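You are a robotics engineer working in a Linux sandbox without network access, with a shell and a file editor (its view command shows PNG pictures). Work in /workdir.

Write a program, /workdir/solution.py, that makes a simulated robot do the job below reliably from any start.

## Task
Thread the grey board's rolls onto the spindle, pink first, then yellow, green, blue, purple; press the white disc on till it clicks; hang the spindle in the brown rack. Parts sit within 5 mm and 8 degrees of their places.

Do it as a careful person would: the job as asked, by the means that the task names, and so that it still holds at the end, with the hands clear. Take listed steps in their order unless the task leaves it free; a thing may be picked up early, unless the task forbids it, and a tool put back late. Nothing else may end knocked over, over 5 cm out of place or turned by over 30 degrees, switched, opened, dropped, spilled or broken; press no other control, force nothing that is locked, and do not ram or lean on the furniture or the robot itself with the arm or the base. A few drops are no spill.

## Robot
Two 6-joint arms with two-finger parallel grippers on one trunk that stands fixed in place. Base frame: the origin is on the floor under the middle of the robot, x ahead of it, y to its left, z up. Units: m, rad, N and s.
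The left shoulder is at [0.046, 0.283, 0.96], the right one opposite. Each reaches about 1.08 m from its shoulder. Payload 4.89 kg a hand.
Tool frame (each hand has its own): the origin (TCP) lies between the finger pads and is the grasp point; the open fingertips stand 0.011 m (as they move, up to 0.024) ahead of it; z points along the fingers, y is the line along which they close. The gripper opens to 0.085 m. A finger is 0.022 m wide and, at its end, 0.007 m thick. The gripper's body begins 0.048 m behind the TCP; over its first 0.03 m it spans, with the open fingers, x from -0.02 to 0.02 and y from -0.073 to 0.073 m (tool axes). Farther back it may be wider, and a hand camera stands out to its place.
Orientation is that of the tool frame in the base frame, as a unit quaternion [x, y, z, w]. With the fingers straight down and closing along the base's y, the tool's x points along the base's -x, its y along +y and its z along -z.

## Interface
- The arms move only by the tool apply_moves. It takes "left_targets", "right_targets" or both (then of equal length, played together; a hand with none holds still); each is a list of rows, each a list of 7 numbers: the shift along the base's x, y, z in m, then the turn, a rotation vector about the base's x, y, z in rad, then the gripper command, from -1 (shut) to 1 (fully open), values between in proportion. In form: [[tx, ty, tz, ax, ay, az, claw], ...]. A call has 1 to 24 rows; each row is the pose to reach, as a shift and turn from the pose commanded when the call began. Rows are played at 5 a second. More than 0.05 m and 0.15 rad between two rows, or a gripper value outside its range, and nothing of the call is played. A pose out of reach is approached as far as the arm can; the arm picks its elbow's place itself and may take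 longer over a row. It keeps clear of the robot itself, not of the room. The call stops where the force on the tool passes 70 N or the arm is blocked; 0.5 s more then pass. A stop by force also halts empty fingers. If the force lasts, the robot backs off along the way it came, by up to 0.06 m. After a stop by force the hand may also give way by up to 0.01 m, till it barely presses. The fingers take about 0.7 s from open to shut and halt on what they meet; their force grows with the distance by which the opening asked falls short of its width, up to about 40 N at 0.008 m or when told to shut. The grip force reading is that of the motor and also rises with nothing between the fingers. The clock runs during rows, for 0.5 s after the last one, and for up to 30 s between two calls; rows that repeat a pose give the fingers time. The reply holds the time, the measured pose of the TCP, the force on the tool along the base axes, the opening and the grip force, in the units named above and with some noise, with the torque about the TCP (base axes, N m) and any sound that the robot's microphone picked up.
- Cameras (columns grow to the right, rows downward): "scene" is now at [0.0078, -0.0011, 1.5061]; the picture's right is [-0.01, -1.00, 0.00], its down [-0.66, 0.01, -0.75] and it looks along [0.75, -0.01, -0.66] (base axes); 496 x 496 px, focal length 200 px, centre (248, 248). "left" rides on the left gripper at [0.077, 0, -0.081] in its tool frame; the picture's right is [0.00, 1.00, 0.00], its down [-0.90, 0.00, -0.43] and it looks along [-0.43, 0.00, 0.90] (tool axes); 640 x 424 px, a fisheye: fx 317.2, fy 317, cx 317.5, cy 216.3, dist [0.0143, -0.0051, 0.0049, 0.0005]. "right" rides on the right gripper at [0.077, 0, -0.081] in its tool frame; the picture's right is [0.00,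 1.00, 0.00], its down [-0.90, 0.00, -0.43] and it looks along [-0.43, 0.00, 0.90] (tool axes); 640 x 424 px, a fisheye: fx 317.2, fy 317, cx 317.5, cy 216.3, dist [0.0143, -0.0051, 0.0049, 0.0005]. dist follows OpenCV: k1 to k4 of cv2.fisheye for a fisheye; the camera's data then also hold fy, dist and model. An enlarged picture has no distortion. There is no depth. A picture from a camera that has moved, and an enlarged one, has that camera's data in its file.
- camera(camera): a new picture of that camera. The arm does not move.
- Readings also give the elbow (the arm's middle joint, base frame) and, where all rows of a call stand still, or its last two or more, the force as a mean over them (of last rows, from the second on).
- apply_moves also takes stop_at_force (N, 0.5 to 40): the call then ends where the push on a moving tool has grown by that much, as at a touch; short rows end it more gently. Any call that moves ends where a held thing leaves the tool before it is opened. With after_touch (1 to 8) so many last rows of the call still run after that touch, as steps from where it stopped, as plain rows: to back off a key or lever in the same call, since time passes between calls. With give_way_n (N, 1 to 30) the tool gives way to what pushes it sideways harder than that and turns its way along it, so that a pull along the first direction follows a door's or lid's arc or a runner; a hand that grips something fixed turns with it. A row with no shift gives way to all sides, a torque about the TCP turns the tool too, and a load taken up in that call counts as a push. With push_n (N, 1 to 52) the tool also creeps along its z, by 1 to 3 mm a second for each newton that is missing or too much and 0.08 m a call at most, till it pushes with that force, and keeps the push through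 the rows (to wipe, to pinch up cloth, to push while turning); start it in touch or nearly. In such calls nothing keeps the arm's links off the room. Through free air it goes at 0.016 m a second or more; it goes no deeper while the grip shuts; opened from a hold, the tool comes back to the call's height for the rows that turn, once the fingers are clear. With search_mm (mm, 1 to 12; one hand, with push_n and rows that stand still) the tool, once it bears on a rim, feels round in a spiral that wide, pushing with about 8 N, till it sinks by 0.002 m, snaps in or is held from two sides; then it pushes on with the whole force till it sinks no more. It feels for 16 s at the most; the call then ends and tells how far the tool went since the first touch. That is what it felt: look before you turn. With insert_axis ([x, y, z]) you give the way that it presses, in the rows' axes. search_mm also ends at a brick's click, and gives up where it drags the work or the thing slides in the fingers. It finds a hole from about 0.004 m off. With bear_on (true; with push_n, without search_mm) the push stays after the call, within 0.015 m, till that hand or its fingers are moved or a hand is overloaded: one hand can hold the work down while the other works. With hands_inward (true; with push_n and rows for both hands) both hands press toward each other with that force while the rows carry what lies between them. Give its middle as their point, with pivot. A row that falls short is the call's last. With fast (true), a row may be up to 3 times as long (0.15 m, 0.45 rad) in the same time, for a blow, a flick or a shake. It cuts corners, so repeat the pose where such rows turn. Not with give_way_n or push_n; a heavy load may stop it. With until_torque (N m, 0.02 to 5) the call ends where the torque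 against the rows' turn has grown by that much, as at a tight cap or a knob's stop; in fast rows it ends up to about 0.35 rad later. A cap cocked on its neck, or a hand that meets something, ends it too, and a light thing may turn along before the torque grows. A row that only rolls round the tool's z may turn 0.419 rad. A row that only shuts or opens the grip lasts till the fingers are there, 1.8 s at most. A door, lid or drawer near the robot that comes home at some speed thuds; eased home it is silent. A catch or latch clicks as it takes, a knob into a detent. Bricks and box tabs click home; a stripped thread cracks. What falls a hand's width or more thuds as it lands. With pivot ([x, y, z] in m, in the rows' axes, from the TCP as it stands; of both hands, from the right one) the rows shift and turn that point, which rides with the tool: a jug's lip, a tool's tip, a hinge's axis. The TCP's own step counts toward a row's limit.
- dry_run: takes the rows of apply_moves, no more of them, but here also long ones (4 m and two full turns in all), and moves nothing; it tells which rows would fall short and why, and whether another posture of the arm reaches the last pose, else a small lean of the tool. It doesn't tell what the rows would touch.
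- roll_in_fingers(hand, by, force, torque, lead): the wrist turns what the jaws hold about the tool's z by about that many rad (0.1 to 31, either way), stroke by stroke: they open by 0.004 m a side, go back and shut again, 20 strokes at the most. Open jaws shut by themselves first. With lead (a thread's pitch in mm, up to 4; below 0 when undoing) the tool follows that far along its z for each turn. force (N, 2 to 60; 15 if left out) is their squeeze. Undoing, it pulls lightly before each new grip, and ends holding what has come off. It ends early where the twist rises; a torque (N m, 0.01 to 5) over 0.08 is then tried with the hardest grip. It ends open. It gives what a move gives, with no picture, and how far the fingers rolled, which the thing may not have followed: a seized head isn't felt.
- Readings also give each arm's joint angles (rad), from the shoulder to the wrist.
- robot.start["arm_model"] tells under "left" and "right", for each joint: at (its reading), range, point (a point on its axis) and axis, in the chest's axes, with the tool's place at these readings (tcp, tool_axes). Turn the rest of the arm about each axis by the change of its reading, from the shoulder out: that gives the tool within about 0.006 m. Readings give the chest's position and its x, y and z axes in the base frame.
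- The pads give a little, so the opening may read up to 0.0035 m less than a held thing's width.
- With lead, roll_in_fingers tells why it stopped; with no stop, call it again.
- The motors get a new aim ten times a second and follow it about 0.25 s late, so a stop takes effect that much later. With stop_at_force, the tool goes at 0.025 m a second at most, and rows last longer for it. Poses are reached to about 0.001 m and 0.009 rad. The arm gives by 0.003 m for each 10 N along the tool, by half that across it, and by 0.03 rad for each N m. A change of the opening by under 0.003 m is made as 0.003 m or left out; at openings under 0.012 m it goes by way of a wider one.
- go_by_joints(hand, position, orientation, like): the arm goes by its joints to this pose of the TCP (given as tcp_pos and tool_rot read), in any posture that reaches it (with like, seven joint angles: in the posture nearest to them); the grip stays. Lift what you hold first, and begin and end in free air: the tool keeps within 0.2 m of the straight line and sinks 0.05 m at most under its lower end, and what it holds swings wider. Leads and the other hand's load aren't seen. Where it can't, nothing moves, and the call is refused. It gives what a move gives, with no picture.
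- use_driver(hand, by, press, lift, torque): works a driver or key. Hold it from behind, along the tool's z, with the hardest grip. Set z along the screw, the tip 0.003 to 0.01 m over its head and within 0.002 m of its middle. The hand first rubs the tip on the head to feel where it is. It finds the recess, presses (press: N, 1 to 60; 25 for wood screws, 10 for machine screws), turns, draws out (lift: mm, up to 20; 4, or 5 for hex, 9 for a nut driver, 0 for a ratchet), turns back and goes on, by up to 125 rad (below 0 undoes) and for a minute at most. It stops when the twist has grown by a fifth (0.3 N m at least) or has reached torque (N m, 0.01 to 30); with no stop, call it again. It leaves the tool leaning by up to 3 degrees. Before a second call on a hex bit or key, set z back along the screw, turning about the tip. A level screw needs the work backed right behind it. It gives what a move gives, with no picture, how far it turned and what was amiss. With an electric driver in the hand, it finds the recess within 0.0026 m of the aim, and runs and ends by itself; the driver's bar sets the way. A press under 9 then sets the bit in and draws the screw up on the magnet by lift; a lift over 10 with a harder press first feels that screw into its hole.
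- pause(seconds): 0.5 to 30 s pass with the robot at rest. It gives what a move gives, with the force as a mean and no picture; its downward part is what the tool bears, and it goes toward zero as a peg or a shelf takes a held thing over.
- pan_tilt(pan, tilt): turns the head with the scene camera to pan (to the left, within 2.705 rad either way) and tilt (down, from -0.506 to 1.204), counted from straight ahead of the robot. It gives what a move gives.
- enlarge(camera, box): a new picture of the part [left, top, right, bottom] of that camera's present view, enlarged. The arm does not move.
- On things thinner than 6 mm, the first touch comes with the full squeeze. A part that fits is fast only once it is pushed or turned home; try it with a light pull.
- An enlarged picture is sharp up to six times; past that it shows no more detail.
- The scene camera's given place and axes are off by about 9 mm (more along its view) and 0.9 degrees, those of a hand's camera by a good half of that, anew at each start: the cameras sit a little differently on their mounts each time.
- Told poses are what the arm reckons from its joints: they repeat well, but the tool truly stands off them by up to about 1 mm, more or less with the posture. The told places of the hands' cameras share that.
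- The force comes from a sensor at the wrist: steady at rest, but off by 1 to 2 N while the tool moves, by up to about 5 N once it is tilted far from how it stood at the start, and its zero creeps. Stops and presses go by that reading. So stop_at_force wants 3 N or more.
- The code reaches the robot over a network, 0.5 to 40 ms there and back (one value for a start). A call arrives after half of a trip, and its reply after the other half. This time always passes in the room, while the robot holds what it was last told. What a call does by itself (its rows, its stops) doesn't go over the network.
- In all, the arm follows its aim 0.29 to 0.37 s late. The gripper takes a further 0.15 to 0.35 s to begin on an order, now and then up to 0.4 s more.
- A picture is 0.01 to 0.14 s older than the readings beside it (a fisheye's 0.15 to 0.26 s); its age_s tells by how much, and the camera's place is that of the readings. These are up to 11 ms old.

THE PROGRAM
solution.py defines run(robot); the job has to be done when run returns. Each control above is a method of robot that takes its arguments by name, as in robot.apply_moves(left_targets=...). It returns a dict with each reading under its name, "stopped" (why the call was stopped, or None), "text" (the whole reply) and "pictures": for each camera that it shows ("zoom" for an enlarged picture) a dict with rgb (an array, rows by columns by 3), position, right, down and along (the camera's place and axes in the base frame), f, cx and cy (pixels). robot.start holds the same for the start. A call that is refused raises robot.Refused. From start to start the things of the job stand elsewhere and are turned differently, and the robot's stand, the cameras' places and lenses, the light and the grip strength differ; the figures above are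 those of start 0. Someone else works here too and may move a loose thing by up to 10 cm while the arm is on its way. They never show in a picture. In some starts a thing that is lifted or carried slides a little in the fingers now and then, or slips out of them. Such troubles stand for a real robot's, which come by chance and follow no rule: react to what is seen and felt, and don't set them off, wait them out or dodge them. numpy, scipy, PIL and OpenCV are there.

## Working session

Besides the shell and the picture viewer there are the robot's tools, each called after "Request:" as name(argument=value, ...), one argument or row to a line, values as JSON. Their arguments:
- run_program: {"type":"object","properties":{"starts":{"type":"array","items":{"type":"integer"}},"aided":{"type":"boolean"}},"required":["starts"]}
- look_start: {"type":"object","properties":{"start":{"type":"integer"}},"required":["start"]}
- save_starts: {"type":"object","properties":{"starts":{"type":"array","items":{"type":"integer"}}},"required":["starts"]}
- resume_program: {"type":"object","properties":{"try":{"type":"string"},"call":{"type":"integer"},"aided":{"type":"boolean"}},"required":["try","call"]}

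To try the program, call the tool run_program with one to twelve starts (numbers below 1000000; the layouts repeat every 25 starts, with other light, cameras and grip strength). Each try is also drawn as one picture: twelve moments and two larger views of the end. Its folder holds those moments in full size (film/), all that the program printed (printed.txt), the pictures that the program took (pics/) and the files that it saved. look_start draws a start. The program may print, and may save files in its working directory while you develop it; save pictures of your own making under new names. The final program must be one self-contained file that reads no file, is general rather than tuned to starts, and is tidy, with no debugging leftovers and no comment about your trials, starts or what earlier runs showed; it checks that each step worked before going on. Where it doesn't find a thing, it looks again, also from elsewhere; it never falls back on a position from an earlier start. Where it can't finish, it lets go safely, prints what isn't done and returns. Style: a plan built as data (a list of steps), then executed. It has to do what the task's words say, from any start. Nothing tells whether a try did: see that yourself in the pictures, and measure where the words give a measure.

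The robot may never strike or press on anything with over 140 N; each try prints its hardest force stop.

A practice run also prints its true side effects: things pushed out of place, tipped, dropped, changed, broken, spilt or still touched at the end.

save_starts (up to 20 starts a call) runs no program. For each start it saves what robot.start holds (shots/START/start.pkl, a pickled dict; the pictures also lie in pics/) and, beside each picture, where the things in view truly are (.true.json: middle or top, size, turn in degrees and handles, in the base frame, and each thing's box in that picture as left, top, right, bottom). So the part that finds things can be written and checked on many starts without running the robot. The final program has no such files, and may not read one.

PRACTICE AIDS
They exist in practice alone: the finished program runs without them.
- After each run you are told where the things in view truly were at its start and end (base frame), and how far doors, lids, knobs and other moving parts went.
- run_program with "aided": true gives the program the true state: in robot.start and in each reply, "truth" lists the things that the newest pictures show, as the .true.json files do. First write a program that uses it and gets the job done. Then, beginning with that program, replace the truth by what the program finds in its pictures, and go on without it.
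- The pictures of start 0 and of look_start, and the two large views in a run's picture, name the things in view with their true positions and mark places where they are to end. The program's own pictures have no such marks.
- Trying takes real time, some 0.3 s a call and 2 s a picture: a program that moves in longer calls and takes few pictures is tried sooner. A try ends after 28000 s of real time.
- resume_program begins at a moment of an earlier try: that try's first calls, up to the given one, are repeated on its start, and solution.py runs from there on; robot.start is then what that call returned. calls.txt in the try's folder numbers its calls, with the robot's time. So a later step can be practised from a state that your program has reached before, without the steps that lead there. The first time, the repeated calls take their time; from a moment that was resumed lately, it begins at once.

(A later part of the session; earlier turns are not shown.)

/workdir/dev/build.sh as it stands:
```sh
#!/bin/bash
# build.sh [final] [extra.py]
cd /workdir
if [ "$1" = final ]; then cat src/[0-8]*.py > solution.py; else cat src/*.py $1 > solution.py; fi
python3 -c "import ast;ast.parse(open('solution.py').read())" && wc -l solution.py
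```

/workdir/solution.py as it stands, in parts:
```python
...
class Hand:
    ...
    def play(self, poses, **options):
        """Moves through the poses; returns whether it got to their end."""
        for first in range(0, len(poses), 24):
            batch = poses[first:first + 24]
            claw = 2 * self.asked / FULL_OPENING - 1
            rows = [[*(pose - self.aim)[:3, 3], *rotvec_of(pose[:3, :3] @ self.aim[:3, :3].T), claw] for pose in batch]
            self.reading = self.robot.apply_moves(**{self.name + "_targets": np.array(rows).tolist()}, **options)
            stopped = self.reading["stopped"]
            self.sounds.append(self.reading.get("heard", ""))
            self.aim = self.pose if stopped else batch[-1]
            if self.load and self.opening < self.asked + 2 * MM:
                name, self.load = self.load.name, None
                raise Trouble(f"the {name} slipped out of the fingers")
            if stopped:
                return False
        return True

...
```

```bash
cd /workdir; cmp solution.py final_v4.py && echo same; D=runs/041_start5096; ls $D/pics/*.png | xargs -n1 basename | sed 's/.png//' | awk -F_ '$1>=225 && $1<=330' | tr '\n' ' '; echo; sed -n '205,262p' $D/calls.txt | sed 's/apply_moves/m/' | tr '\n' ';'; ls $D/film
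```

```text
same
227_zoom 236_zoom 237_zoom 242_zoom 246_zoom 270_zoom 284_right 286_right 288_right 290_right 292_right 294_right 297_left 299_left 302_left 304_left 306_left 308_left 312_right 314_right 316_right 319_right 324_left 326_left 328_left 
205 537.6 s enlarge;206 539.6 s m;207 545.1 s m;208 548.0 s m;209 548.0 s enlarge;210 549.7 s m;211 551.4 s m;212 552.6 s m;213 553.9 s m;214 555.1 s m;215 556.4 s m;216 557.7 s m;217 559.0 s m;218 560.3 s m;219 561.5 s m;220 563.7 s m;221 565.0 s m;222 566.6 s m;223 568.1 s m;224 569.8 s m;225 571.3 s m;226 576.8 s m;227 578.7 s m;228 584.2 s m;229 585.7 s m;230 587.6 s m;231 587.6 s enlarge;232 589.2 s m;233 594.3 s m;234 597.1 s m;235 598.6 s m;236 600.6 s m;237 603.6 s m;238 605.3 s m;239 610.8 s m;240 613.3 s m;241 615.4 s m;242 617.7 s m;243 622.0 s m;244 622.0 s camera;245 624.5 s m;246 624.5 s camera;247 628.8 s m;248 628.8 s camera;249 633.5 s m;250 633.5 s camera;251 636.8 s m;252 636.8 s camera;253 641.5 s m;254 641.5 s camera;255 645.8 s m;256 651.3 s m;257 651.3 s camera;258 653.8 s m;259 653.8 s camera;260 658.4 s m;261 658.4 s camera;262 662.9 s m;00_0s.png
01_45s.png
02_115s.png
03_168s.png
04_259s.png
05_363s.png
06_558s.png
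07_783s.png
08_1041s.png
09_1219s.png
10_1465s.png
11_1641s.png
```

View /workdir/runs/041_start5096/film.png

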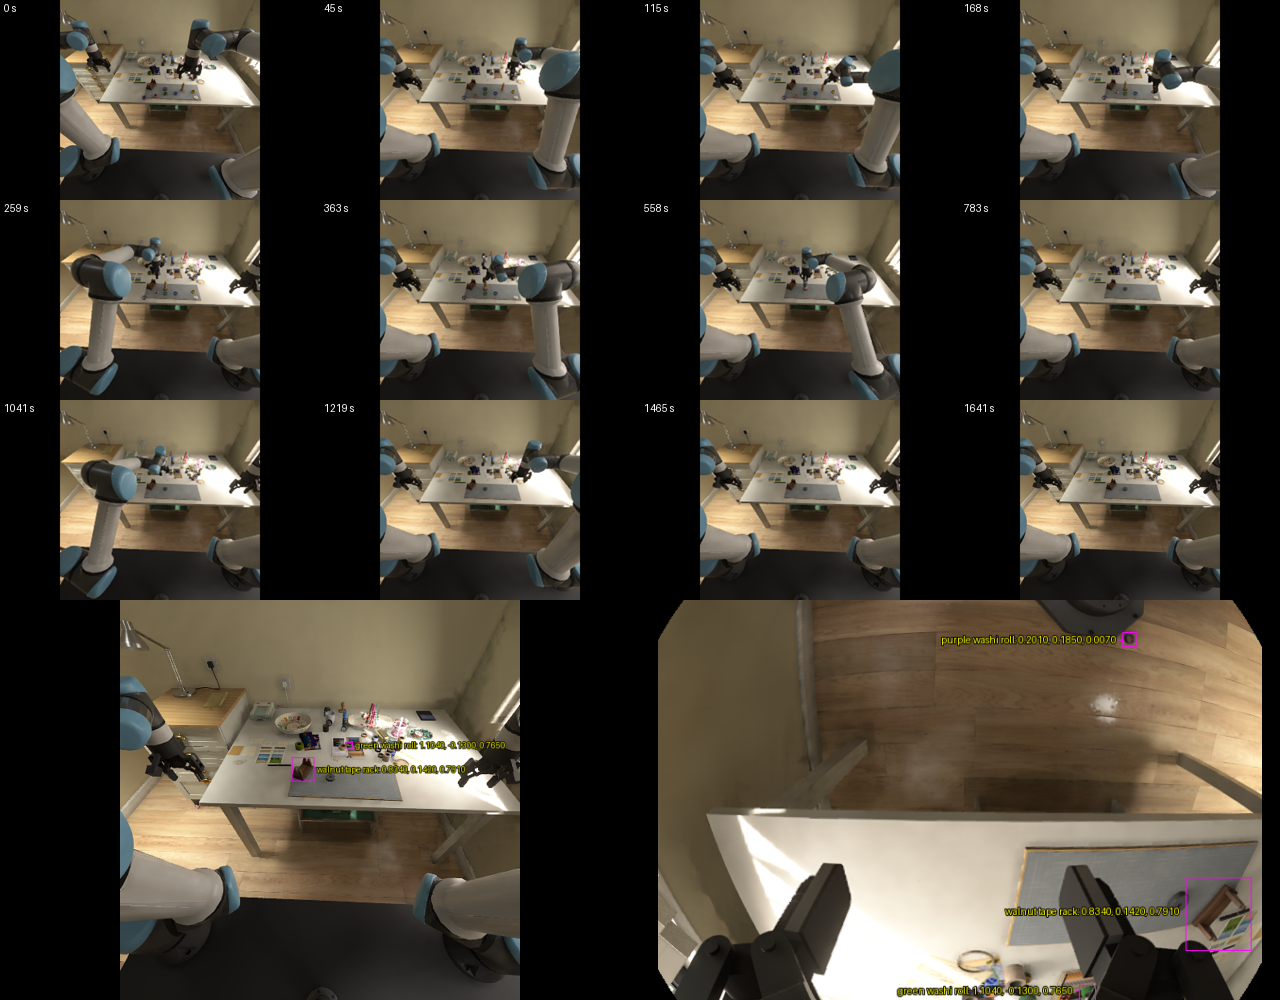

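```bash
cd /workdir; P=runs/041_start5096/pics; python3 dev/mos.py /tmp/m.png 3 420 $P/242_zoom.png $P/246_zoom.png $P/270_zoom.png $P/284_right.png $P/290_right.png $P/297_left.png; cat $P/270_zoom.json; echo; sed -n 1,150p src/60_plan.py
```

```text
{"position": [0.6121, 0.0661, 0.846], "right": [0.4096, 0.9123, 0.0009], "down": [0.0706, -0.0327, 0.997], "along": [0.9095, -0.4082, -0.0778], "f": 843.7, "cx": 288.2, "cy": 366.6, "age_s": 0.202}
# ---------------------------------------------------------------- choosing ways and grips

RELEASE_GAP = 4 * MM
HOVER = 3 * MM         # over the board, where the way to a resting place is checked
CLUTTER = [block((190, 900), (-900, 900), (-50, 32))]


class Space:
    """The known things as obstacles."""

    def __init__(self, board, things):
        self.board = board
        self.things = [Thing("ground", SHAPES["ground"], board.pose), *things]
        self.clutter = Thing("clutter", CLUTTER, board.pose)

    def without(self, name):
        return Space(self.board, [thing for thing in self.things[1:] if thing.name != name])

    def room(self, side, pose, opening, load=None, beside=(), caution=1):
        """From 1 for plenty of room at a pose down to 0 or less where the arm touches or can't reach.

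        The things named in beside are those that the hand is meant to work close to.
        """
        stance = posture(side, pose)
        if stance.ease <= 0:
            return stance.ease
        pads, rest = hand_balls(round(opening, 3))
        carried = np.zeros((0, 3)) if load is None else load.edges(np.zeros(3), 8 * MM)[0]
        centres = np.vstack([to_world(pose, np.vstack([carried, pads[:, :3], rest[:, :3]])), stance.balls[:, :3]])
        radii = np.concatenate([np.zeros(len(carried)), pads[:, 3], rest[:, 3], stance.balls[:, 3]])
        counts = [len(carried), len(pads), len(rest), len(stance.balls)]
        wanted, close = (np.repeat(gaps, counts) * MM for gaps in ([5, 5, 8, 20], [np.nan, 0.7, 4, 15]))
        bulky = radii > 10 * MM
        room = min(stance.ease, np.min(self.clutter.distance(centres[bulky]) - radii[bulky]) / (10 * MM))
        for thing in self.things:
            gaps = thing.distance(centres, within=0.11) - radii
            room = min(room, np.nanmin(gaps / (close if thing.name in beside else caution * wanted)))
        return room

    def least_room(self, side, poses, floor, *more, **options):
        """The least room along the poses; gives up once it is under floor."""
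        least = 1
        for pose in poses:
            least = min(least, self.room(side, pose, *more, **options))
            if least <= floor:
                break
        return least

    def route(self, hand, goal):
        """Legs of poses that take a hand to the goal clear of everything."""
        side, start, opening = hand.side, hand.aim, max(hand.opening, hand.asked)
        options = dict(load=hand.load, caution=3)
        enough = 0.9 * min(self.room(side, pose, opening, **options) for pose in (start, goal))
        best, chosen = min(0, enough - 0.1), None
        for stops in ways(side, start, goal, self.board.place[2], hand.load is not None):
            legs = [swing(side, a, b) for a, b in zip(stops, stops[1:]) if a is not b]
            room = self.least_room(side, itertools.chain(*legs), best, opening, **options)
            if room > best:
                best, chosen = room, legs
            if best >= max(enough, 0):
                break
        if chosen is None:
            raise Trouble(f"no clear way for the {hand.name} hand")
        return chosen


def ways(side, start, goal, ground, loaded):
    """Lists of stops from start to goal, the lowest way first. A load is kept low for as long as it can be."""
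    shift, straight = (goal - start)[:3, 3], swing(side, start, goal)
    if loaded and shift[2] > 0.05:
        for part in (0.7, 0.55):
            low = straight[int(part * len(straight))]
            yield start, shifted(low, (start[2, 3] + 0.012 - low[2, 3]) * UP), goal
    heights = (0, 0.07, 0.11, 0.15) if loaded or np.linalg.norm(shift) < 0.07 else ()
    for height in (*heights, 0.19, 0.24, 0.3):
        yield start, raised(side, start, ground + height), raised(side, goal, ground + height), goal
    for rise, pull in itertools.product((0, 0.05, 0.12), (0.05, 0.1)):
        yield start, drawn_in(side, shifted(straight[len(straight) // 2], rise * UP), pull), goal


def drawn_in(side, pose, pull):
    """The pose shifted level toward the shoulder."""
    return shifted(pose, pull * unit((SHOULDER * [1, side, 1] - pose[:3, 3]) * (1 - UP)))


def raised(side, pose, height):
    """The pose lifted to a height, and drawn in where the reach asks for it."""
    if pose[2, 3] >= height:
        return pose
    choices = [drawn_in(side, shifted(pose, (height - pose[2, 3]) * UP), 0.015 * i) for i in range(10)]
    return max(choices, key=lambda choice: min(posture(side, choice).ease, 0.6))


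def viewpoint(space, hand, target, heading, lean, distance):
    """A free pose of the hand whose camera faces the target from as near that side as it can."""
    wanted = tool_axes(heading, lean) @ CAMERA_MOUNT[:3, :3]
    choices = [tool_axes(heading + aside, lean + more) for aside in range(-120, 121, 20) for more in range(-10, 41, 10)]
    for axes in sorted(choices, key=lambda axes: -np.sum((axes @ CAMERA_MOUNT[:3, :3] * wanted) @ [0.2, 0.2, 1])):
        pose = frame(target - axes @ to_world(CAMERA_MOUNT, distance * UP), axes)
        if space.room(hand.side, pose, hand.opening, hand.load, caution=4) > 0.6:
            return pose
    return None


@dataclass
class Grip:
    pose: np.ndarray     # of the tool, in the thing's frame
    width: float
    gap: float           # between each open finger and the thing
    standoff: float      # how far back along the fingers the last look is taken
    cost: float


def ring_grips(radius, width, leans):
    """Grips across a ring, the fingers' lowest corner just above its lower face."""
    fits = (1.5, 7, 0), (1.5, 4, 0.25), (0.26 * width / MM, 5, 0.4)
    for (lean, cost), (height, gap, more) in itertools.product(leans, fits):
        axes, way = tool_axes(0, lean), np.copysign(1, lean)
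        corner = np.array([-way * max(11 - 0.15 * abs(lean), 3), 0, height]) * MM
        place = corner - axes @ (way * PAD_HALF_WIDTH, 0, fingertip(2 * radius))
        yield Grip(frame(place, axes), 2 * radius, gap * MM, 0.05, cost + more)


def shaft_grips(radius, leans, heights):
    """Grips across the spindle at some heights, the fingertips reaching past its axis."""
    for (lean, cost), (i, height), (depth, gap, more) in itertools.product(
            leans, enumerate(heights), ((11, 11, 0), (7, 6, 0.25))):
        axes = tool_axes(0, lean)
        pose = frame(height * MM * UP - axes[:, 2] * (fingertip(2 * radius) - depth * MM), axes)
        shut = hand_balls(2 * radius)[0]
        if np.all(SHAPES["spindle"][0].distance(to_world(pose, shut[:, :3])) - shut[:, 3] > -0.5 * MM):
            yield Grip(pose, 2 * radius, gap * MM, 0.085, cost + more + 0.06 * i)


def pressing_grips(leans):
    """Poses over the spindle with a fingertip on the disc at either side of the pin."""
    for lean, cost in leans:
        axes = tool_axes(0, lean)
        place = (DISC_SEAT + DISC_WIDTH + 5 * MM) * UP - axes @ (np.sign(lean) * PAD_HALF_WIDTH, 0, fingertip(0))
        yield Grip(frame(place, axes), 10 * MM, 4 * MM, 0.05, cost)


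ALL_LEANS = [(lean * way, abs(lean - 90) / 300) for way in (-1, 1) for lean in range(20, 161, 14)]
ROLL_GRIPS = list(ring_grips(ROLL_RADIUS, ROLL_WIDTH, [(-25, 0), (-35, 0.1), (25, 0.3), (-45, 0.3), (-60, 0.5)]))
DISC_GRIPS = list(ring_grips(DISC_RADIUS, DISC_WIDTH, [(-15, 0), (-25, 0.1), (0, 0.15), (20, 0.3), (-40, 0.4),
                                                       (-60, 0.6)]))
TURNING_GRIPS = list(ring_grips(DISC_RADIUS, DISC_WIDTH, [(60, 0), (70, 0.1), (50, 0.2)]))
BARE_GRIPS = list(shaft_grips(BARREL_RADIUS, [(-25, 0), (25, 0.1), (-65, 0.2), (45, 0.2), (-80, 0.3), (-45, 0.35),
                                              (60, 0.35)], (62, 76, 48)))
LOADED_GRIPS = list(shaft_grips(ROLL_RADIUS, [(60, 0), (52, 0.05), (68, 0.1), (45, 0.2), (-65, 0.4), (-75, 0.4),
```

View /tmp/m.png

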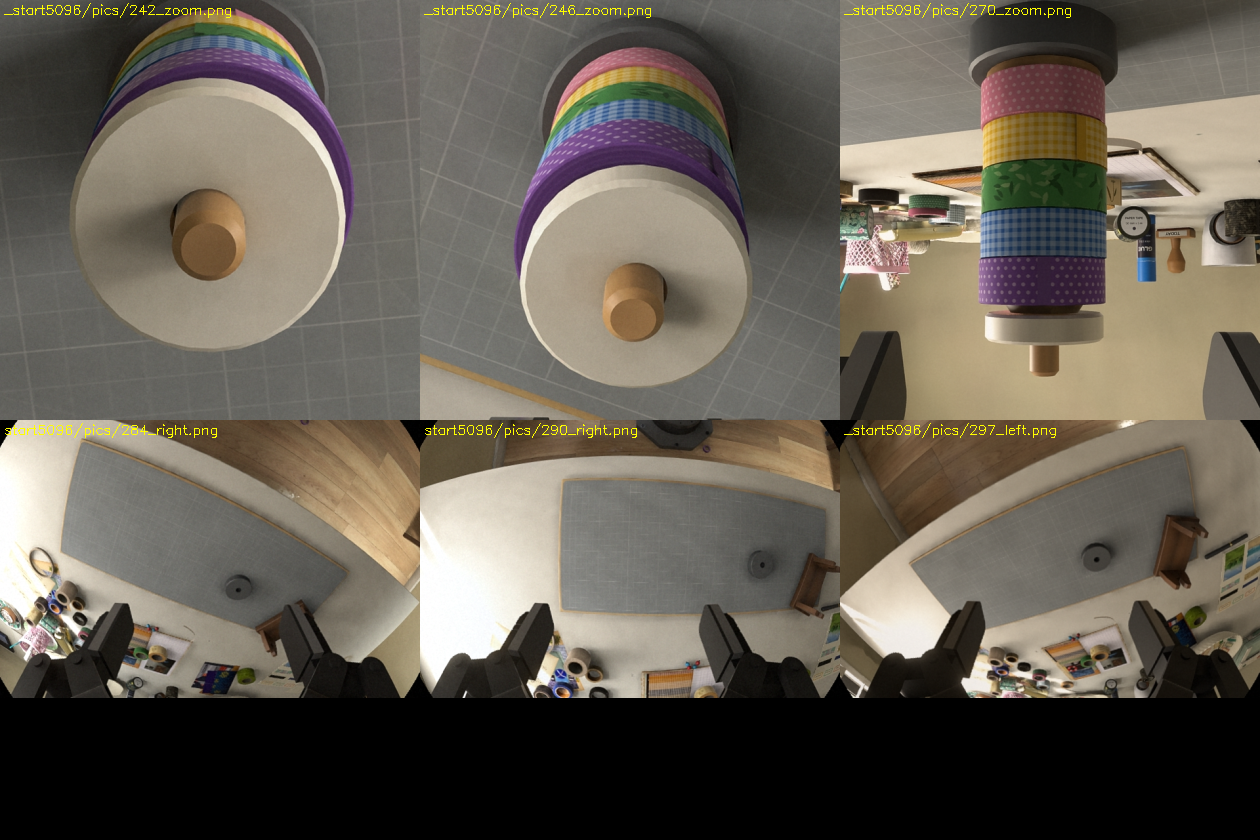

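```bash
cd /workdir; cat > dev/probe.py <<'E'
def run(robot):
    s = robot.start
    print({k: v for k, v in s.items() if k.startswith(('left_tcp', 'left_wrist', 'left_grip', 'left_finger', 'left_torque', 'stopped', 'heard', 'clock'))})
    r = robot.camera(camera='left')
    for t in r.get('truth') or []:
        if any(w in t['name'] for w in ('washi roll', 'spindle', 'disc')): print(t['name'], t['centre'], t['tilt'])
E
cp dev/probe.py solution.py; sed -n 150,156p src/60_plan.py
```

```text
LOADED_GRIPS = list(shaft_grips(ROLL_RADIUS, [(60, 0), (52, 0.05), (68, 0.1), (45, 0.2), (-65, 0.4), (-75, 0.4),
                                              (80, 0.3), (-55, 0.5), (-90, 0.5)], (61, 69, 53)))
BARE_SHIFTING_GRIPS = [*shaft_grips(BARREL_RADIUS, ALL_LEANS, (52, 40, 72, 32)),
                       *shaft_grips(FLANGE_RADIUS, [(lean, cost + 0.3) for lean, cost in ALL_LEANS], (14,))]
LOADED_SHIFTING_GRIPS = list(shaft_grips(ROLL_RADIUS, ALL_LEANS, (61,)))
PRESSING_GRIPS = list(pressing_grips([(0, 0), (-12, 0.1), (12, 0.15), (-25, 0.25), (25, 0.3), (-40, 0.5)]))
```

Request:
resume_program(
  try="041_start5096",
  call=235,
  aided=true,
)

```text
start 5096: the program ran to its end; ended at 599 s after 1 calls; force stops 0; side effects: washi green roll is still touched; washi blue roll is still touched; washi purple roll is still touched; picture: runs/042_start5096/film.png
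truly, at the start (base frame, m): walnut tape rack middle [0.834, 0.142, 0.791], turned -23.0 degrees; wooden spindle middle [0.767, -0.195, 0.816], turned 139.0 degrees; pink washi roll middle [0.681, 0.086, 0.766], turned 48.0 degrees; yellow washi roll middle [0.754, -0.311, 0.766], turned 29.0 degrees; green washi roll middle [0.714, -0.015, 0.766], turned 132.0 degrees; blue washi roll middle [0.721, -0.122, 0.766], turned -80.0 degrees; purple washi roll middle [0.653, 0.199, 0.764], turned 81.0 degrees; end disc middle [0.671, -0.323, 0.763], turned -8.0 degrees; grey craft board middle [0.767, -0.088, 0.761], turned -91.0 degrees
truly, at the end (base frame, m): walnut tape rack middle [0.834, 0.142, 0.791], turned -23.0 degrees; wooden spindle middle [0.789, -0.014, 0.84], turned 162.0 degrees; pink washi roll middle [0.788, -0.014, 0.806], turned 108.0 degrees; yellow washi roll middle [0.789, -0.014, 0.821], turned -103.0 degrees; green washi roll middle [0.789, -0.013, 0.839], turned 128.0 degrees; blue washi roll middle [0.789, -0.013, 0.854], turned 86.0 degrees; purple washi roll middle [0.79, -0.014, 0.869], turned -72.0 degrees; end disc middle [0.789, -0.014, 0.881], turned 176.0 degrees; grey craft board middle [0.767, -0.088, 0.761], turned -91.0 degrees; curl of backing paper middle [0.966, -0.038, 0.753], its own corners [[0.995, -0.028, 0.75], [0.947, -0.065, 0.75], [0.947, -0.065, 0.756], [0.995, -0.028, 0.756]], 77% lying open; pen cap middle [0.899, 0.24, 0.756], turned -88.0 degrees; torn length of washi tape middle [1.074, -0.094, 0.767], its own corners [[1.081, -0.064, 0.755], [1.098, -0.085, 0.755], [1.098, -0.085, 0.778], [1.081, -0.064, 0.778]], 19% lying open; vintage label tape roll middle [1.076, -0.092, 0.767], turned -88.0 degrees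; squared page middle [1.105, -0.071, 0.754], turned to 180.0 degrees (shut 0.0, open 180.0); journal front cover middle [1.105, -0.07, 0.752], turned to 180.0 degrees (shut 0.0, open 180.0); wide lime tape roll middle [1.081, 0.191, 0.766], turned 67.0 degrees
truly, parts that move: bead page marker turns from -100 (shut) to 100 (open) degrees: 0.4 at the start, 0.4 to 0.4 on the way, 0.4 at the end; squared page turns from 0 (shut) to 180 (open) degrees: 180 at the start, 180 to 180 on the way, 180 at the end; journal front cover turns from 0 (shut) to 180 (open) degrees: 180 at the start, 180 to 180 on the way, 180 at the end
{'stopped': None, 'clock': 598.6, 'left_tcp_pos': [0.7793, -0.0089, 0.8536], 'left_wrist_force': [-1.1, 0.4, 0.3], 'left_torque': [0.03, 0.11, 0.05], 'left_grip_width': 0.0432, 'left_finger_force': 46.1}
wooden spindle [0.789, -0.014, 0.84] 0
pink washi roll [0.788, -0.014, 0.806] 0
yellow washi roll [0.789, -0.014, 0.821] 0
green washi roll [0.789, -0.013, 0.839] 0
blue washi roll [0.789, -0.013, 0.854] 0
purple washi roll [0.79, -0.014, 0.869] 0
end disc [0.789, -0.014, 0.881] 0
```

```bash
cd /workdir; cat > solution.py <<'E'
def run(robot):
    s = robot.start
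    print({k: v for k, v in s.items() if k.startswith(('left_tcp', 'left_tool', 'left_wrist', 'left_grip', 'left_finger', 'left_torque', 'stopped', 'heard', 'clock'))})
    r = robot.camera(camera='left'); robot.camera(camera='scene')
E
cp solution.py dev/probe.py
```

```text
(no output)
```

Request:
resume_program(
  try="041_start5096",
  call=237,
  aided=true,
)

```text
start 5096: the program ran to its end; ended at 604 s after 2 calls; force stops 1, the hardest at 70 N; side effects: washi spindle on the floor; washi pink roll on the floor; washi yellow roll on the floor; washi blue roll on the floor; washi purple roll on the floor; washi disc on the floor; picture: runs/043_start5096/film.png
truly, at the start (base frame, m): walnut tape rack middle [0.834, 0.142, 0.791], turned -23.0 degrees; wooden spindle middle [0.767, -0.195, 0.816], turned 139.0 degrees; pink washi roll middle [0.681, 0.086, 0.766], turned 48.0 degrees; yellow washi roll middle [0.754, -0.311, 0.766], turned 29.0 degrees; green washi roll middle [0.714, -0.015, 0.766], turned 132.0 degrees; blue washi roll middle [0.721, -0.122, 0.766], turned -80.0 degrees; purple washi roll middle [0.653, 0.199, 0.764], turned 81.0 degrees; end disc middle [0.671, -0.323, 0.763], turned -8.0 degrees; grey craft board middle [0.767, -0.088, 0.761], turned -91.0 degrees
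truly, at the end (base frame, m): walnut tape rack middle [0.834, 0.142, 0.791], turned -23.0 degrees; pink washi roll middle [0.854, 0.292, 0.772], turned -93.0 degrees; green washi roll middle [0.987, -0.121, 1.137], turned 174.0 degrees; blue washi roll middle [1.075, 1.021, 1.717], turned -106.0 degrees; purple washi roll middle [0.172, 0.095, 0.08], turned 82.0 degrees; grey craft board middle [0.767, -0.088, 0.761], turned -91.0 degrees; curl of backing paper middle [0.966, -0.038, 0.753], its own corners [[0.995, -0.028, 0.75], [0.947, -0.065, 0.75], [0.947, -0.065, 0.756], [0.995, -0.028, 0.756]], 77% lying open; pen cap middle [0.899, 0.24, 0.756], turned -88.0 degrees; bead page marker middle [0.992, -0.121, 0.755], turned to 0.4 degrees (shut -100.0, open 100.0); bead page marker middle [0.993, -0.138, 0.755], turned to 0.4 degrees (shut -100.0, open 100.0); black journal pen middle [0.897, 0.294, 0.755], turned -88.0 degrees; torn length of washi tape middle [1.074, -0.094, 0.767], its own corners [[1.081, -0.064, 0.755], [1.098, -0.085, 0.755], [1.098, -0.085, 0.778], [1.081, -0.064, 0.778]], 19% lying open; vintage label tape roll middle [1.076, -0.092, 0.767], turned -88.0 degrees; wide lime tape roll middle [1.081, 0.191, 0.766], turned 67.0 degrees; squared page middle [1.105, -0.071, 0.754], turned to 180.0 degrees (shut 0.0, open 180.0); journal front cover middle [1.105, -0.07, 0.752], turned to 180.0 degrees (shut 0.0, open 180.0)
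truly, parts that move: squared page turns from 0 (shut) to 180 (open) degrees: 180 at the start, 180 to 180 on the way, 180 at the end; journal front cover turns from 0 (shut) to 180 (open) degrees: 180 at the start, 180 to 180 on the way, 180 at the end; checked page turns from 0 (shut) to 180 (open) degrees: -0 at the start, -0 to -0 on the way, -0 at the end; bead page marker turns from -100 (shut) to 100 (open) degrees: 0.4 at the start, 0.4 to 0.4 on the way, 0.4 at the end; bead page marker turns from -100 (shut) to 100 (open) degrees: 0.4 at the start, 0.4 to 0.4 on the way, 0.4 at the end
{'stopped': 'stopped in row 13 (left hand): the force on the tool passed its limit at 70 N (the readings are from after the stop); the commanded pose is now the measured one', 'clock': 603.6, 'left_tcp_pos': [0.7784, 0.0245, 0.9081], 'left_tool_rot': [-0.041, 0.879, -0.151, 0.45], 'left_wrist_force': [-0.9, 0.7, 1.2], 'left_torque': [-0.02, 0.11, -0.02], 'left_grip_width': 0.0369, 'left_finger_force': 0.1, 'heard': 'pop, thud, thud, thud, thud', 'stopped in row 13 (left hand)': 'the force on the tool passed its limit at 70 N (the readings are from after the stop); the commanded pose is now the measured one'}
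```

```bash
cd /workdir; cat > solution.py <<'E'
import numpy as np
from scipy.spatial.transform import Rotation as R
def run(robot):
    s = robot.start
    def show(i, s):
        T = {t['name'].split()[0]: t for t in robot.camera(camera='left').get('truth') or []}
        p = np.array(s['left_tcp_pos']); Q = R.from_quat(s['left_tool_rot'])
        print(i, p, s['left_wrist_force'], s['left_grip_width'], s.get('stopped'), s.get('heard'), {n[:3]: (Q.inv().apply(np.array(T[n]['centre']) - p) * 1000).round().astype(int).tolist() for n in ('wooden', 'green', 'blue') if n in T})
    show(0, s); print(s['left_tool_rot'], s['right_tcp_pos'], s['left_elbow'])
    d = (np.array([0.7784, 0.0245, 0.9081]) - s['left_tcp_pos']) / 6
    w = (R.from_quat([-0.041, 0.879, -0.151, 0.45]) * R.from_quat(s['left_tool_rot']).inv()).as_rotvec() / 6
    for i in range(8):
        s = robot.apply_moves(left_targets=[[*(d / 2), *(w / 2), -0.176], [*d, *w, -0.176]]); show(i + 1, s)
        if s['stopped']: break
E
```

```text
(no output)
```

Request:
resume_program(
  try="041_start5096",
  call=236,
  aided=true,
)

```text
start 5096: the program ran to its end; ended at 609 s after 17 calls; force stops 0; side effects: washi green roll is still touched; washi blue roll is still touched; washi purple roll is still touched; picture: runs/044_start5096/film.png
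truly, at the start (base frame, m): walnut tape rack middle [0.834, 0.142, 0.791], turned -23.0 degrees; wooden spindle middle [0.767, -0.195, 0.816], turned 139.0 degrees; pink washi roll middle [0.681, 0.086, 0.766], turned 48.0 degrees; yellow washi roll middle [0.754, -0.311, 0.766], turned 29.0 degrees; green washi roll middle [0.714, -0.015, 0.766], turned 132.0 degrees; blue washi roll middle [0.721, -0.122, 0.766], turned -80.0 degrees; purple washi roll middle [0.653, 0.199, 0.764], turned 81.0 degrees; end disc middle [0.671, -0.323, 0.763], turned -8.0 degrees; grey craft board middle [0.767, -0.088, 0.761], turned -91.0 degrees
truly, at the end (base frame, m): walnut tape rack middle [0.834, 0.142, 0.791], turned -23.0 degrees; wooden spindle middle [0.791, 0.032, 0.895], turned 155.0 degrees; pink washi roll middle [0.791, 0.019, 0.864], turned 126.0 degrees; yellow washi roll middle [0.791, 0.025, 0.877], turned -83.0 degrees; green washi roll middle [0.79, 0.031, 0.894], turned 154.0 degrees; blue washi roll middle [0.791, 0.037, 0.908], turned 104.0 degrees; purple washi roll middle [0.789, 0.044, 0.922], turned -101.0 degrees; end disc middle [0.79, 0.049, 0.932], turned 168.0 degrees; grey craft board middle [0.767, -0.088, 0.761], turned -91.0 degrees; curl of backing paper middle [0.966, -0.038, 0.753], its own corners [[0.995, -0.028, 0.75], [0.947, -0.065, 0.75], [0.947, -0.065, 0.756], [0.995, -0.028, 0.756]], 77% lying open; pen cap middle [0.899, 0.24, 0.756], turned -88.0 degrees; bead page marker middle [0.992, -0.121, 0.755], turned to 0.4 degrees (shut -100.0, open 100.0); bead page marker middle [0.993, -0.138, 0.755], turned to 0.4 degrees (shut -100.0, open 100.0); black journal pen middle [0.897, 0.294, 0.755], turned -88.0 degrees; torn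 length of washi tape middle [1.074, -0.094, 0.767], its own corners [[1.081, -0.064, 0.755], [1.098, -0.085, 0.755], [1.098, -0.085, 0.778], [1.081, -0.064, 0.778]], 19% lying open; vintage label tape roll middle [1.076, -0.092, 0.767], turned -88.0 degrees
truly, parts that move: squared page turns from 0 (shut) to 180 (open) degrees: 180 at the start, 180 to 180 on the way, 180 at the end; journal front cover turns from 0 (shut) to 180 (open) degrees: 180 at the start, 180 to 180 on the way, 180 at the end; checked page turns from 0 (shut) to 180 (open) degrees: -0 at the start, -0 to -0 on the way, -0 at the end; bead page marker turns from -100 (shut) to 100 (open) degrees: 0.4 at the start, 0.4 to 0.4 on the way, 0.4 at the end; bead page marker turns from -100 (shut) to 100 (open) degrees: 0.4 at the start, 0.4 to 0.4 on the way, 0.4 at the end
0 [ 0.7794 -0.0091  0.9087] [-1.3, 0.6, 0.3] 0.0432 None None {'woo': [7, -1, 16], 'gre': [8, 0, 16], 'blu': [-5, 0, 9]}
[0.182, 0.846, -0.104, 0.49] [0.4702, -0.4801, 1.0504] [0.3531, 0.302, 1.2448]
1 [ 0.7792 -0.0032  0.9082] [-0.7, 0.5, 0.8] 0.0432 None None {'woo': [6, 0, 16], 'gre': [7, 0, 17], 'blu': [-6, 0, 9]}
2 [0.779  0.002  0.9076] [-1.1, 0.3, 0.4] 0.0432 None None {'woo': [7, -1, 16], 'gre': [7, 0, 17], 'blu': [-6, 0, 9]}
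3 [0.779  0.0076 0.9083] [-1.3, 0.8, 0.4] 0.0432 None None {'woo': [6, -1, 16], 'gre': [7, 0, 16], 'blu': [-6, 0, 8]}
4 [0.7791 0.0131 0.9078] [-1.2, 0.4, 0.6] 0.0432 None None {'woo': [7, 0, 16], 'gre': [7, 0, 16], 'blu': [-6, 0, 9]}
5 [0.7789 0.0188 0.9078] [-0.9, 0.6, 0.8] 0.0432 None None {'woo': [6, 0, 16], 'gre': [7, 0, 16], 'blu': [-6, 0, 8]}
6 [0.7784 0.0248 0.9076] [-0.9, 0.7, 0.6] 0.0436 None None {'woo': [3, 1, 19], 'gre': [4, 0, 19], 'blu': [-9, 0, 10]}
7 [0.7779 0.0296 0.9073] [-1.0, 0.3, 0.8] 0.0436 None None {'woo': [2, 1, 18], 'gre': [5, 1, 19], 'blu': [-8, 0, 10]}
8 [0.7778 0.0361 0.9077] [-1.0, 0.5, 0.6] 0.0436 None None {'woo': [3, 0, 19], 'gre': [4, 0, 19], 'blu': [-9, 0, 10]}
```

```bash
cd /workdir; cp final_v4.py solution.py; echo "runs reaching the hang: $(grep -l -E '^done|hang the' runs/*/printed.txt | wc -l)"; grep -H "^hang the spindle" runs/*/printed.txt | cut -d/ -f2,3 | sed 's#/printed.txt:hang the spindle in the rack##' | uniq -c | cut -c1-120 | head -40; echo; cat > dev/e.py <<'E'
import glob,re
n=0
for f in sorted(glob.glob('/workdir/runs/0[1-3]*/log.txt')):
    s=open(f).read()
    if 'hang the spindle' not in s: continue
    n+=1; s=s[s.index('hang the spindle'):]
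    seq=''.join(m[0] for m in re.findall(r'track#\d+ (spindle|rack)',s))
    if seq!='ssrs' or 'pop' in s: print(f.split('/')[-2],seq[:24],set(re.findall(r"'heard': '([^']*)'",s)),end=' | ')
print(n)
E
python3 dev/e.py
```

```text
runs reaching the hang: 118
      1 014_start28: the spindle does not sit right on the rack
      1 021_start14: the spindle slipped out of the fingers
      6 021_start6: the spindle cannot be set down as it is held
      1 023_start21: the spindle slipped out of the fingers
      1 024_start26: (put in) spindle
      1 024_start26: the spindle cannot be set down as it is held
      1 024_start35: (put in) spindle
      1 025_start27: (put in) spindle
      1 035_start107: (put in) spindle
      1 035_start110: (put in) spindle
      1 035_start112: (put in) spindle
      1 036_start1308: the spindle slipped out of the fingers
      1 037_start2120: the spindle slipped out of the fingers
      1 041_start5096: the spindle slipped out of the fingers
      5 041_start5096: not to be seen: spindle

014_start28 ssrsrs set() | 021_start14 srssrs set() | 021_start6 ssr set() | 022_start9 ssrsrs set() | 023_start21 srssrs {'thud'} | 024_start26 srsrsssrs set() | 024_start35 srssrs set() | 025_start27 srssrs set() | 025_start63 sssrs set() | 033_start47 sssrs set() | 034_start103 ssrssrs set() | 035_start107 srssrs set() | 035_start109 sssrs set() | 035_start110 srsssrs {'thud'} | 035_start112 srssrs {'thud'} | 61
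```

```bash
cd /workdir; grep -n "def swing" -A22 src/40_arm.py; cat > solution.py <<'E'
import numpy as np
from scipy.spatial.transform import Rotation as R
def run(robot):
    s = robot.start
    def show(i, s):
        T = {t['name'].split()[0]: t for t in robot.camera(camera='left').get('truth') or []}
        p = np.array(s['left_tcp_pos']); Q = R.from_quat(s['left_tool_rot'])
        print(i, p, s['left_grip_width'], s.get('stopped'), s.get('heard'), {n[:3]: (Q.inv().apply(np.array(T[n]['centre']) - p) * 1000).round().astype(int).tolist() for n in ('wooden', 'green', 'blue') if n in T})
    d = (np.array([0.7784, 0.0245, 0.9081]) - s['left_tcp_pos']) / 11
    w = (R.from_quat([-0.041, 0.879, -0.151, 0.45]) * R.from_quat(s['left_tool_rot']).inv()).as_rotvec() / 11
    for way in (1, -1, 1, -1):
        s = robot.apply_moves(left_targets=[[*(way * d * i), *(way * w * i), -0.176] for i in range(1, 21)]); show(way, s)
        if s['stopped']: break
E
```

```text
103:def swing(side, start, goal):
104-    """Poses along a straight move, easing in and out, in which the wrist's joints turn evenly."""
105-    first, last = posture(side, start).wrist, posture(side, goal).wrist
106-    shift = goal[:3, 3] - start[:3, 3]
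107-    count = int(max(np.linalg.norm(shift) / 0.028, np.abs(last - first).sum() / 0.095)) + 2
108-    parts = [t * t * (3 - 2 * t) for t in np.arange(1, count + 1) / count]
109-    return [frame(start[:3, 3] + t * shift, wrist_axes(first + t * (last - first))) for t in parts]
110-
111-
112-def creep(start, goal):
113-    """Poses along a slow, straight move."""
114-    step = np.append((goal - start)[:3, 3], rotvec_of(goal[:3, :3] @ start[:3, :3].T))
115-    count = int(np.clip(np.linalg.norm(step[:3]) / (4 * MM), 2, 22))
116-    return [nudged(start, step * (i + 1) / count) for i in range(count)]
117-
118-
```

Request:
resume_program(
  try="041_start5096",
  call=236,
  aided=true,
)

```text
start 5096: the program ran to its end; ended at 619 s after 8 calls; force stops 0; side effects: washi green roll is still touched; washi blue roll is still touched; picture: runs/045_start5096/film.png
truly, at the start (base frame, m): walnut tape rack middle [0.834, 0.142, 0.791], turned -23.0 degrees; wooden spindle middle [0.767, -0.195, 0.816], turned 139.0 degrees; pink washi roll middle [0.681, 0.086, 0.766], turned 48.0 degrees; yellow washi roll middle [0.754, -0.311, 0.766], turned 29.0 degrees; green washi roll middle [0.714, -0.015, 0.766], turned 132.0 degrees; blue washi roll middle [0.721, -0.122, 0.766], turned -80.0 degrees; purple washi roll middle [0.653, 0.199, 0.764], turned 81.0 degrees; end disc middle [0.671, -0.323, 0.763], turned -8.0 degrees; grey craft board middle [0.767, -0.088, 0.761], turned -91.0 degrees
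truly, at the end (base frame, m): walnut tape rack middle [0.834, 0.142, 0.791], turned -23.0 degrees; wooden spindle middle [0.79, -0.013, 0.895], turned 148.0 degrees; pink washi roll middle [0.791, -0.013, 0.861], turned 97.0 degrees; yellow washi roll middle [0.791, -0.012, 0.876], turned -112.0 degrees; green washi roll middle [0.789, -0.014, 0.894], turned 129.0 degrees; blue washi roll middle [0.789, -0.014, 0.909], turned 86.0 degrees; purple washi roll middle [0.789, -0.014, 0.924], turned -79.0 degrees; end disc middle [0.789, -0.013, 0.936], turned 162.0 degrees; grey craft board middle [0.767, -0.088, 0.761], turned -91.0 degrees; curl of backing paper middle [0.966, -0.038, 0.753], its own corners [[0.995, -0.028, 0.75], [0.947, -0.065, 0.75], [0.947, -0.065, 0.756], [0.995, -0.028, 0.756]], 77% lying open; bead page marker middle [0.992, -0.121, 0.755], turned to 0.4 degrees (shut -100.0, open 100.0); bead page marker middle [0.993, -0.138, 0.755], turned to 0.4 degrees (shut -100.0, open 100.0); pen cap middle [0.899, 0.24, 0.756], turned -88.0 degrees; torn length of washi tape middle [1.074, -0.094, 0.767], its own corners [[1.081, -0.064, 0.755], [1.098, -0.085, 0.755], [1.098, -0.085, 0.778], [1.081, -0.064, 0.778]], 19% lying open; vintage label tape roll middle [1.076, -0.092, 0.767], turned -88.0 degrees; squared page middle [1.105, -0.071, 0.754], turned to 180.0 degrees (shut 0.0, open 180.0)
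truly, parts that move: squared page turns from 0 (shut) to 180 (open) degrees: 180 at the start, 180 to 180 on the way, 180 at the end; journal front cover turns from 0 (shut) to 180 (open) degrees: 180 at the start, 180 to 180 on the way, 180 at the end; checked page turns from 0 (shut) to 180 (open) degrees: -0 at the start, -0 to -0 on the way, -0 at the end; bead page marker turns from -100 (shut) to 100 (open) degrees: 0.4 at the start, 0.4 to 0.4 on the way, 0.4 at the end; bead page marker turns from -100 (shut) to 100 (open) degrees: 0.4 at the start, 0.4 to 0.4 on the way, 0.4 at the end
1 [0.778  0.0522 0.9069] 0.0432 None None {'woo': [6, 1, 16], 'gre': [7, 0, 17], 'blu': [-6, 0, 9]}
-1 [ 0.7798 -0.0094  0.9083] 0.0432 None None {'woo': [6, 0, 16], 'gre': [7, 1, 17], 'blu': [-6, 0, 9]}
1 [0.7778 0.0515 0.9071] 0.0432 None None {'woo': [6, 1, 16], 'gre': [7, 1, 17], 'blu': [-6, 1, 9]}
-1 [ 0.7791 -0.0093  0.9084] 0.0432 None None {'woo': [6, 1, 17], 'gre': [7, 0, 17], 'blu': [-6, 0, 9]}
```

```bash
cd /workdir; dev/build.sh final; cmp solution.py final_v4.py && echo "identical to the tested build"; grep -nE "open\(|pickle|truth|imwrite|imread|aided" solution.py
```

```text
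1713 solution.py
identical to the tested build
```

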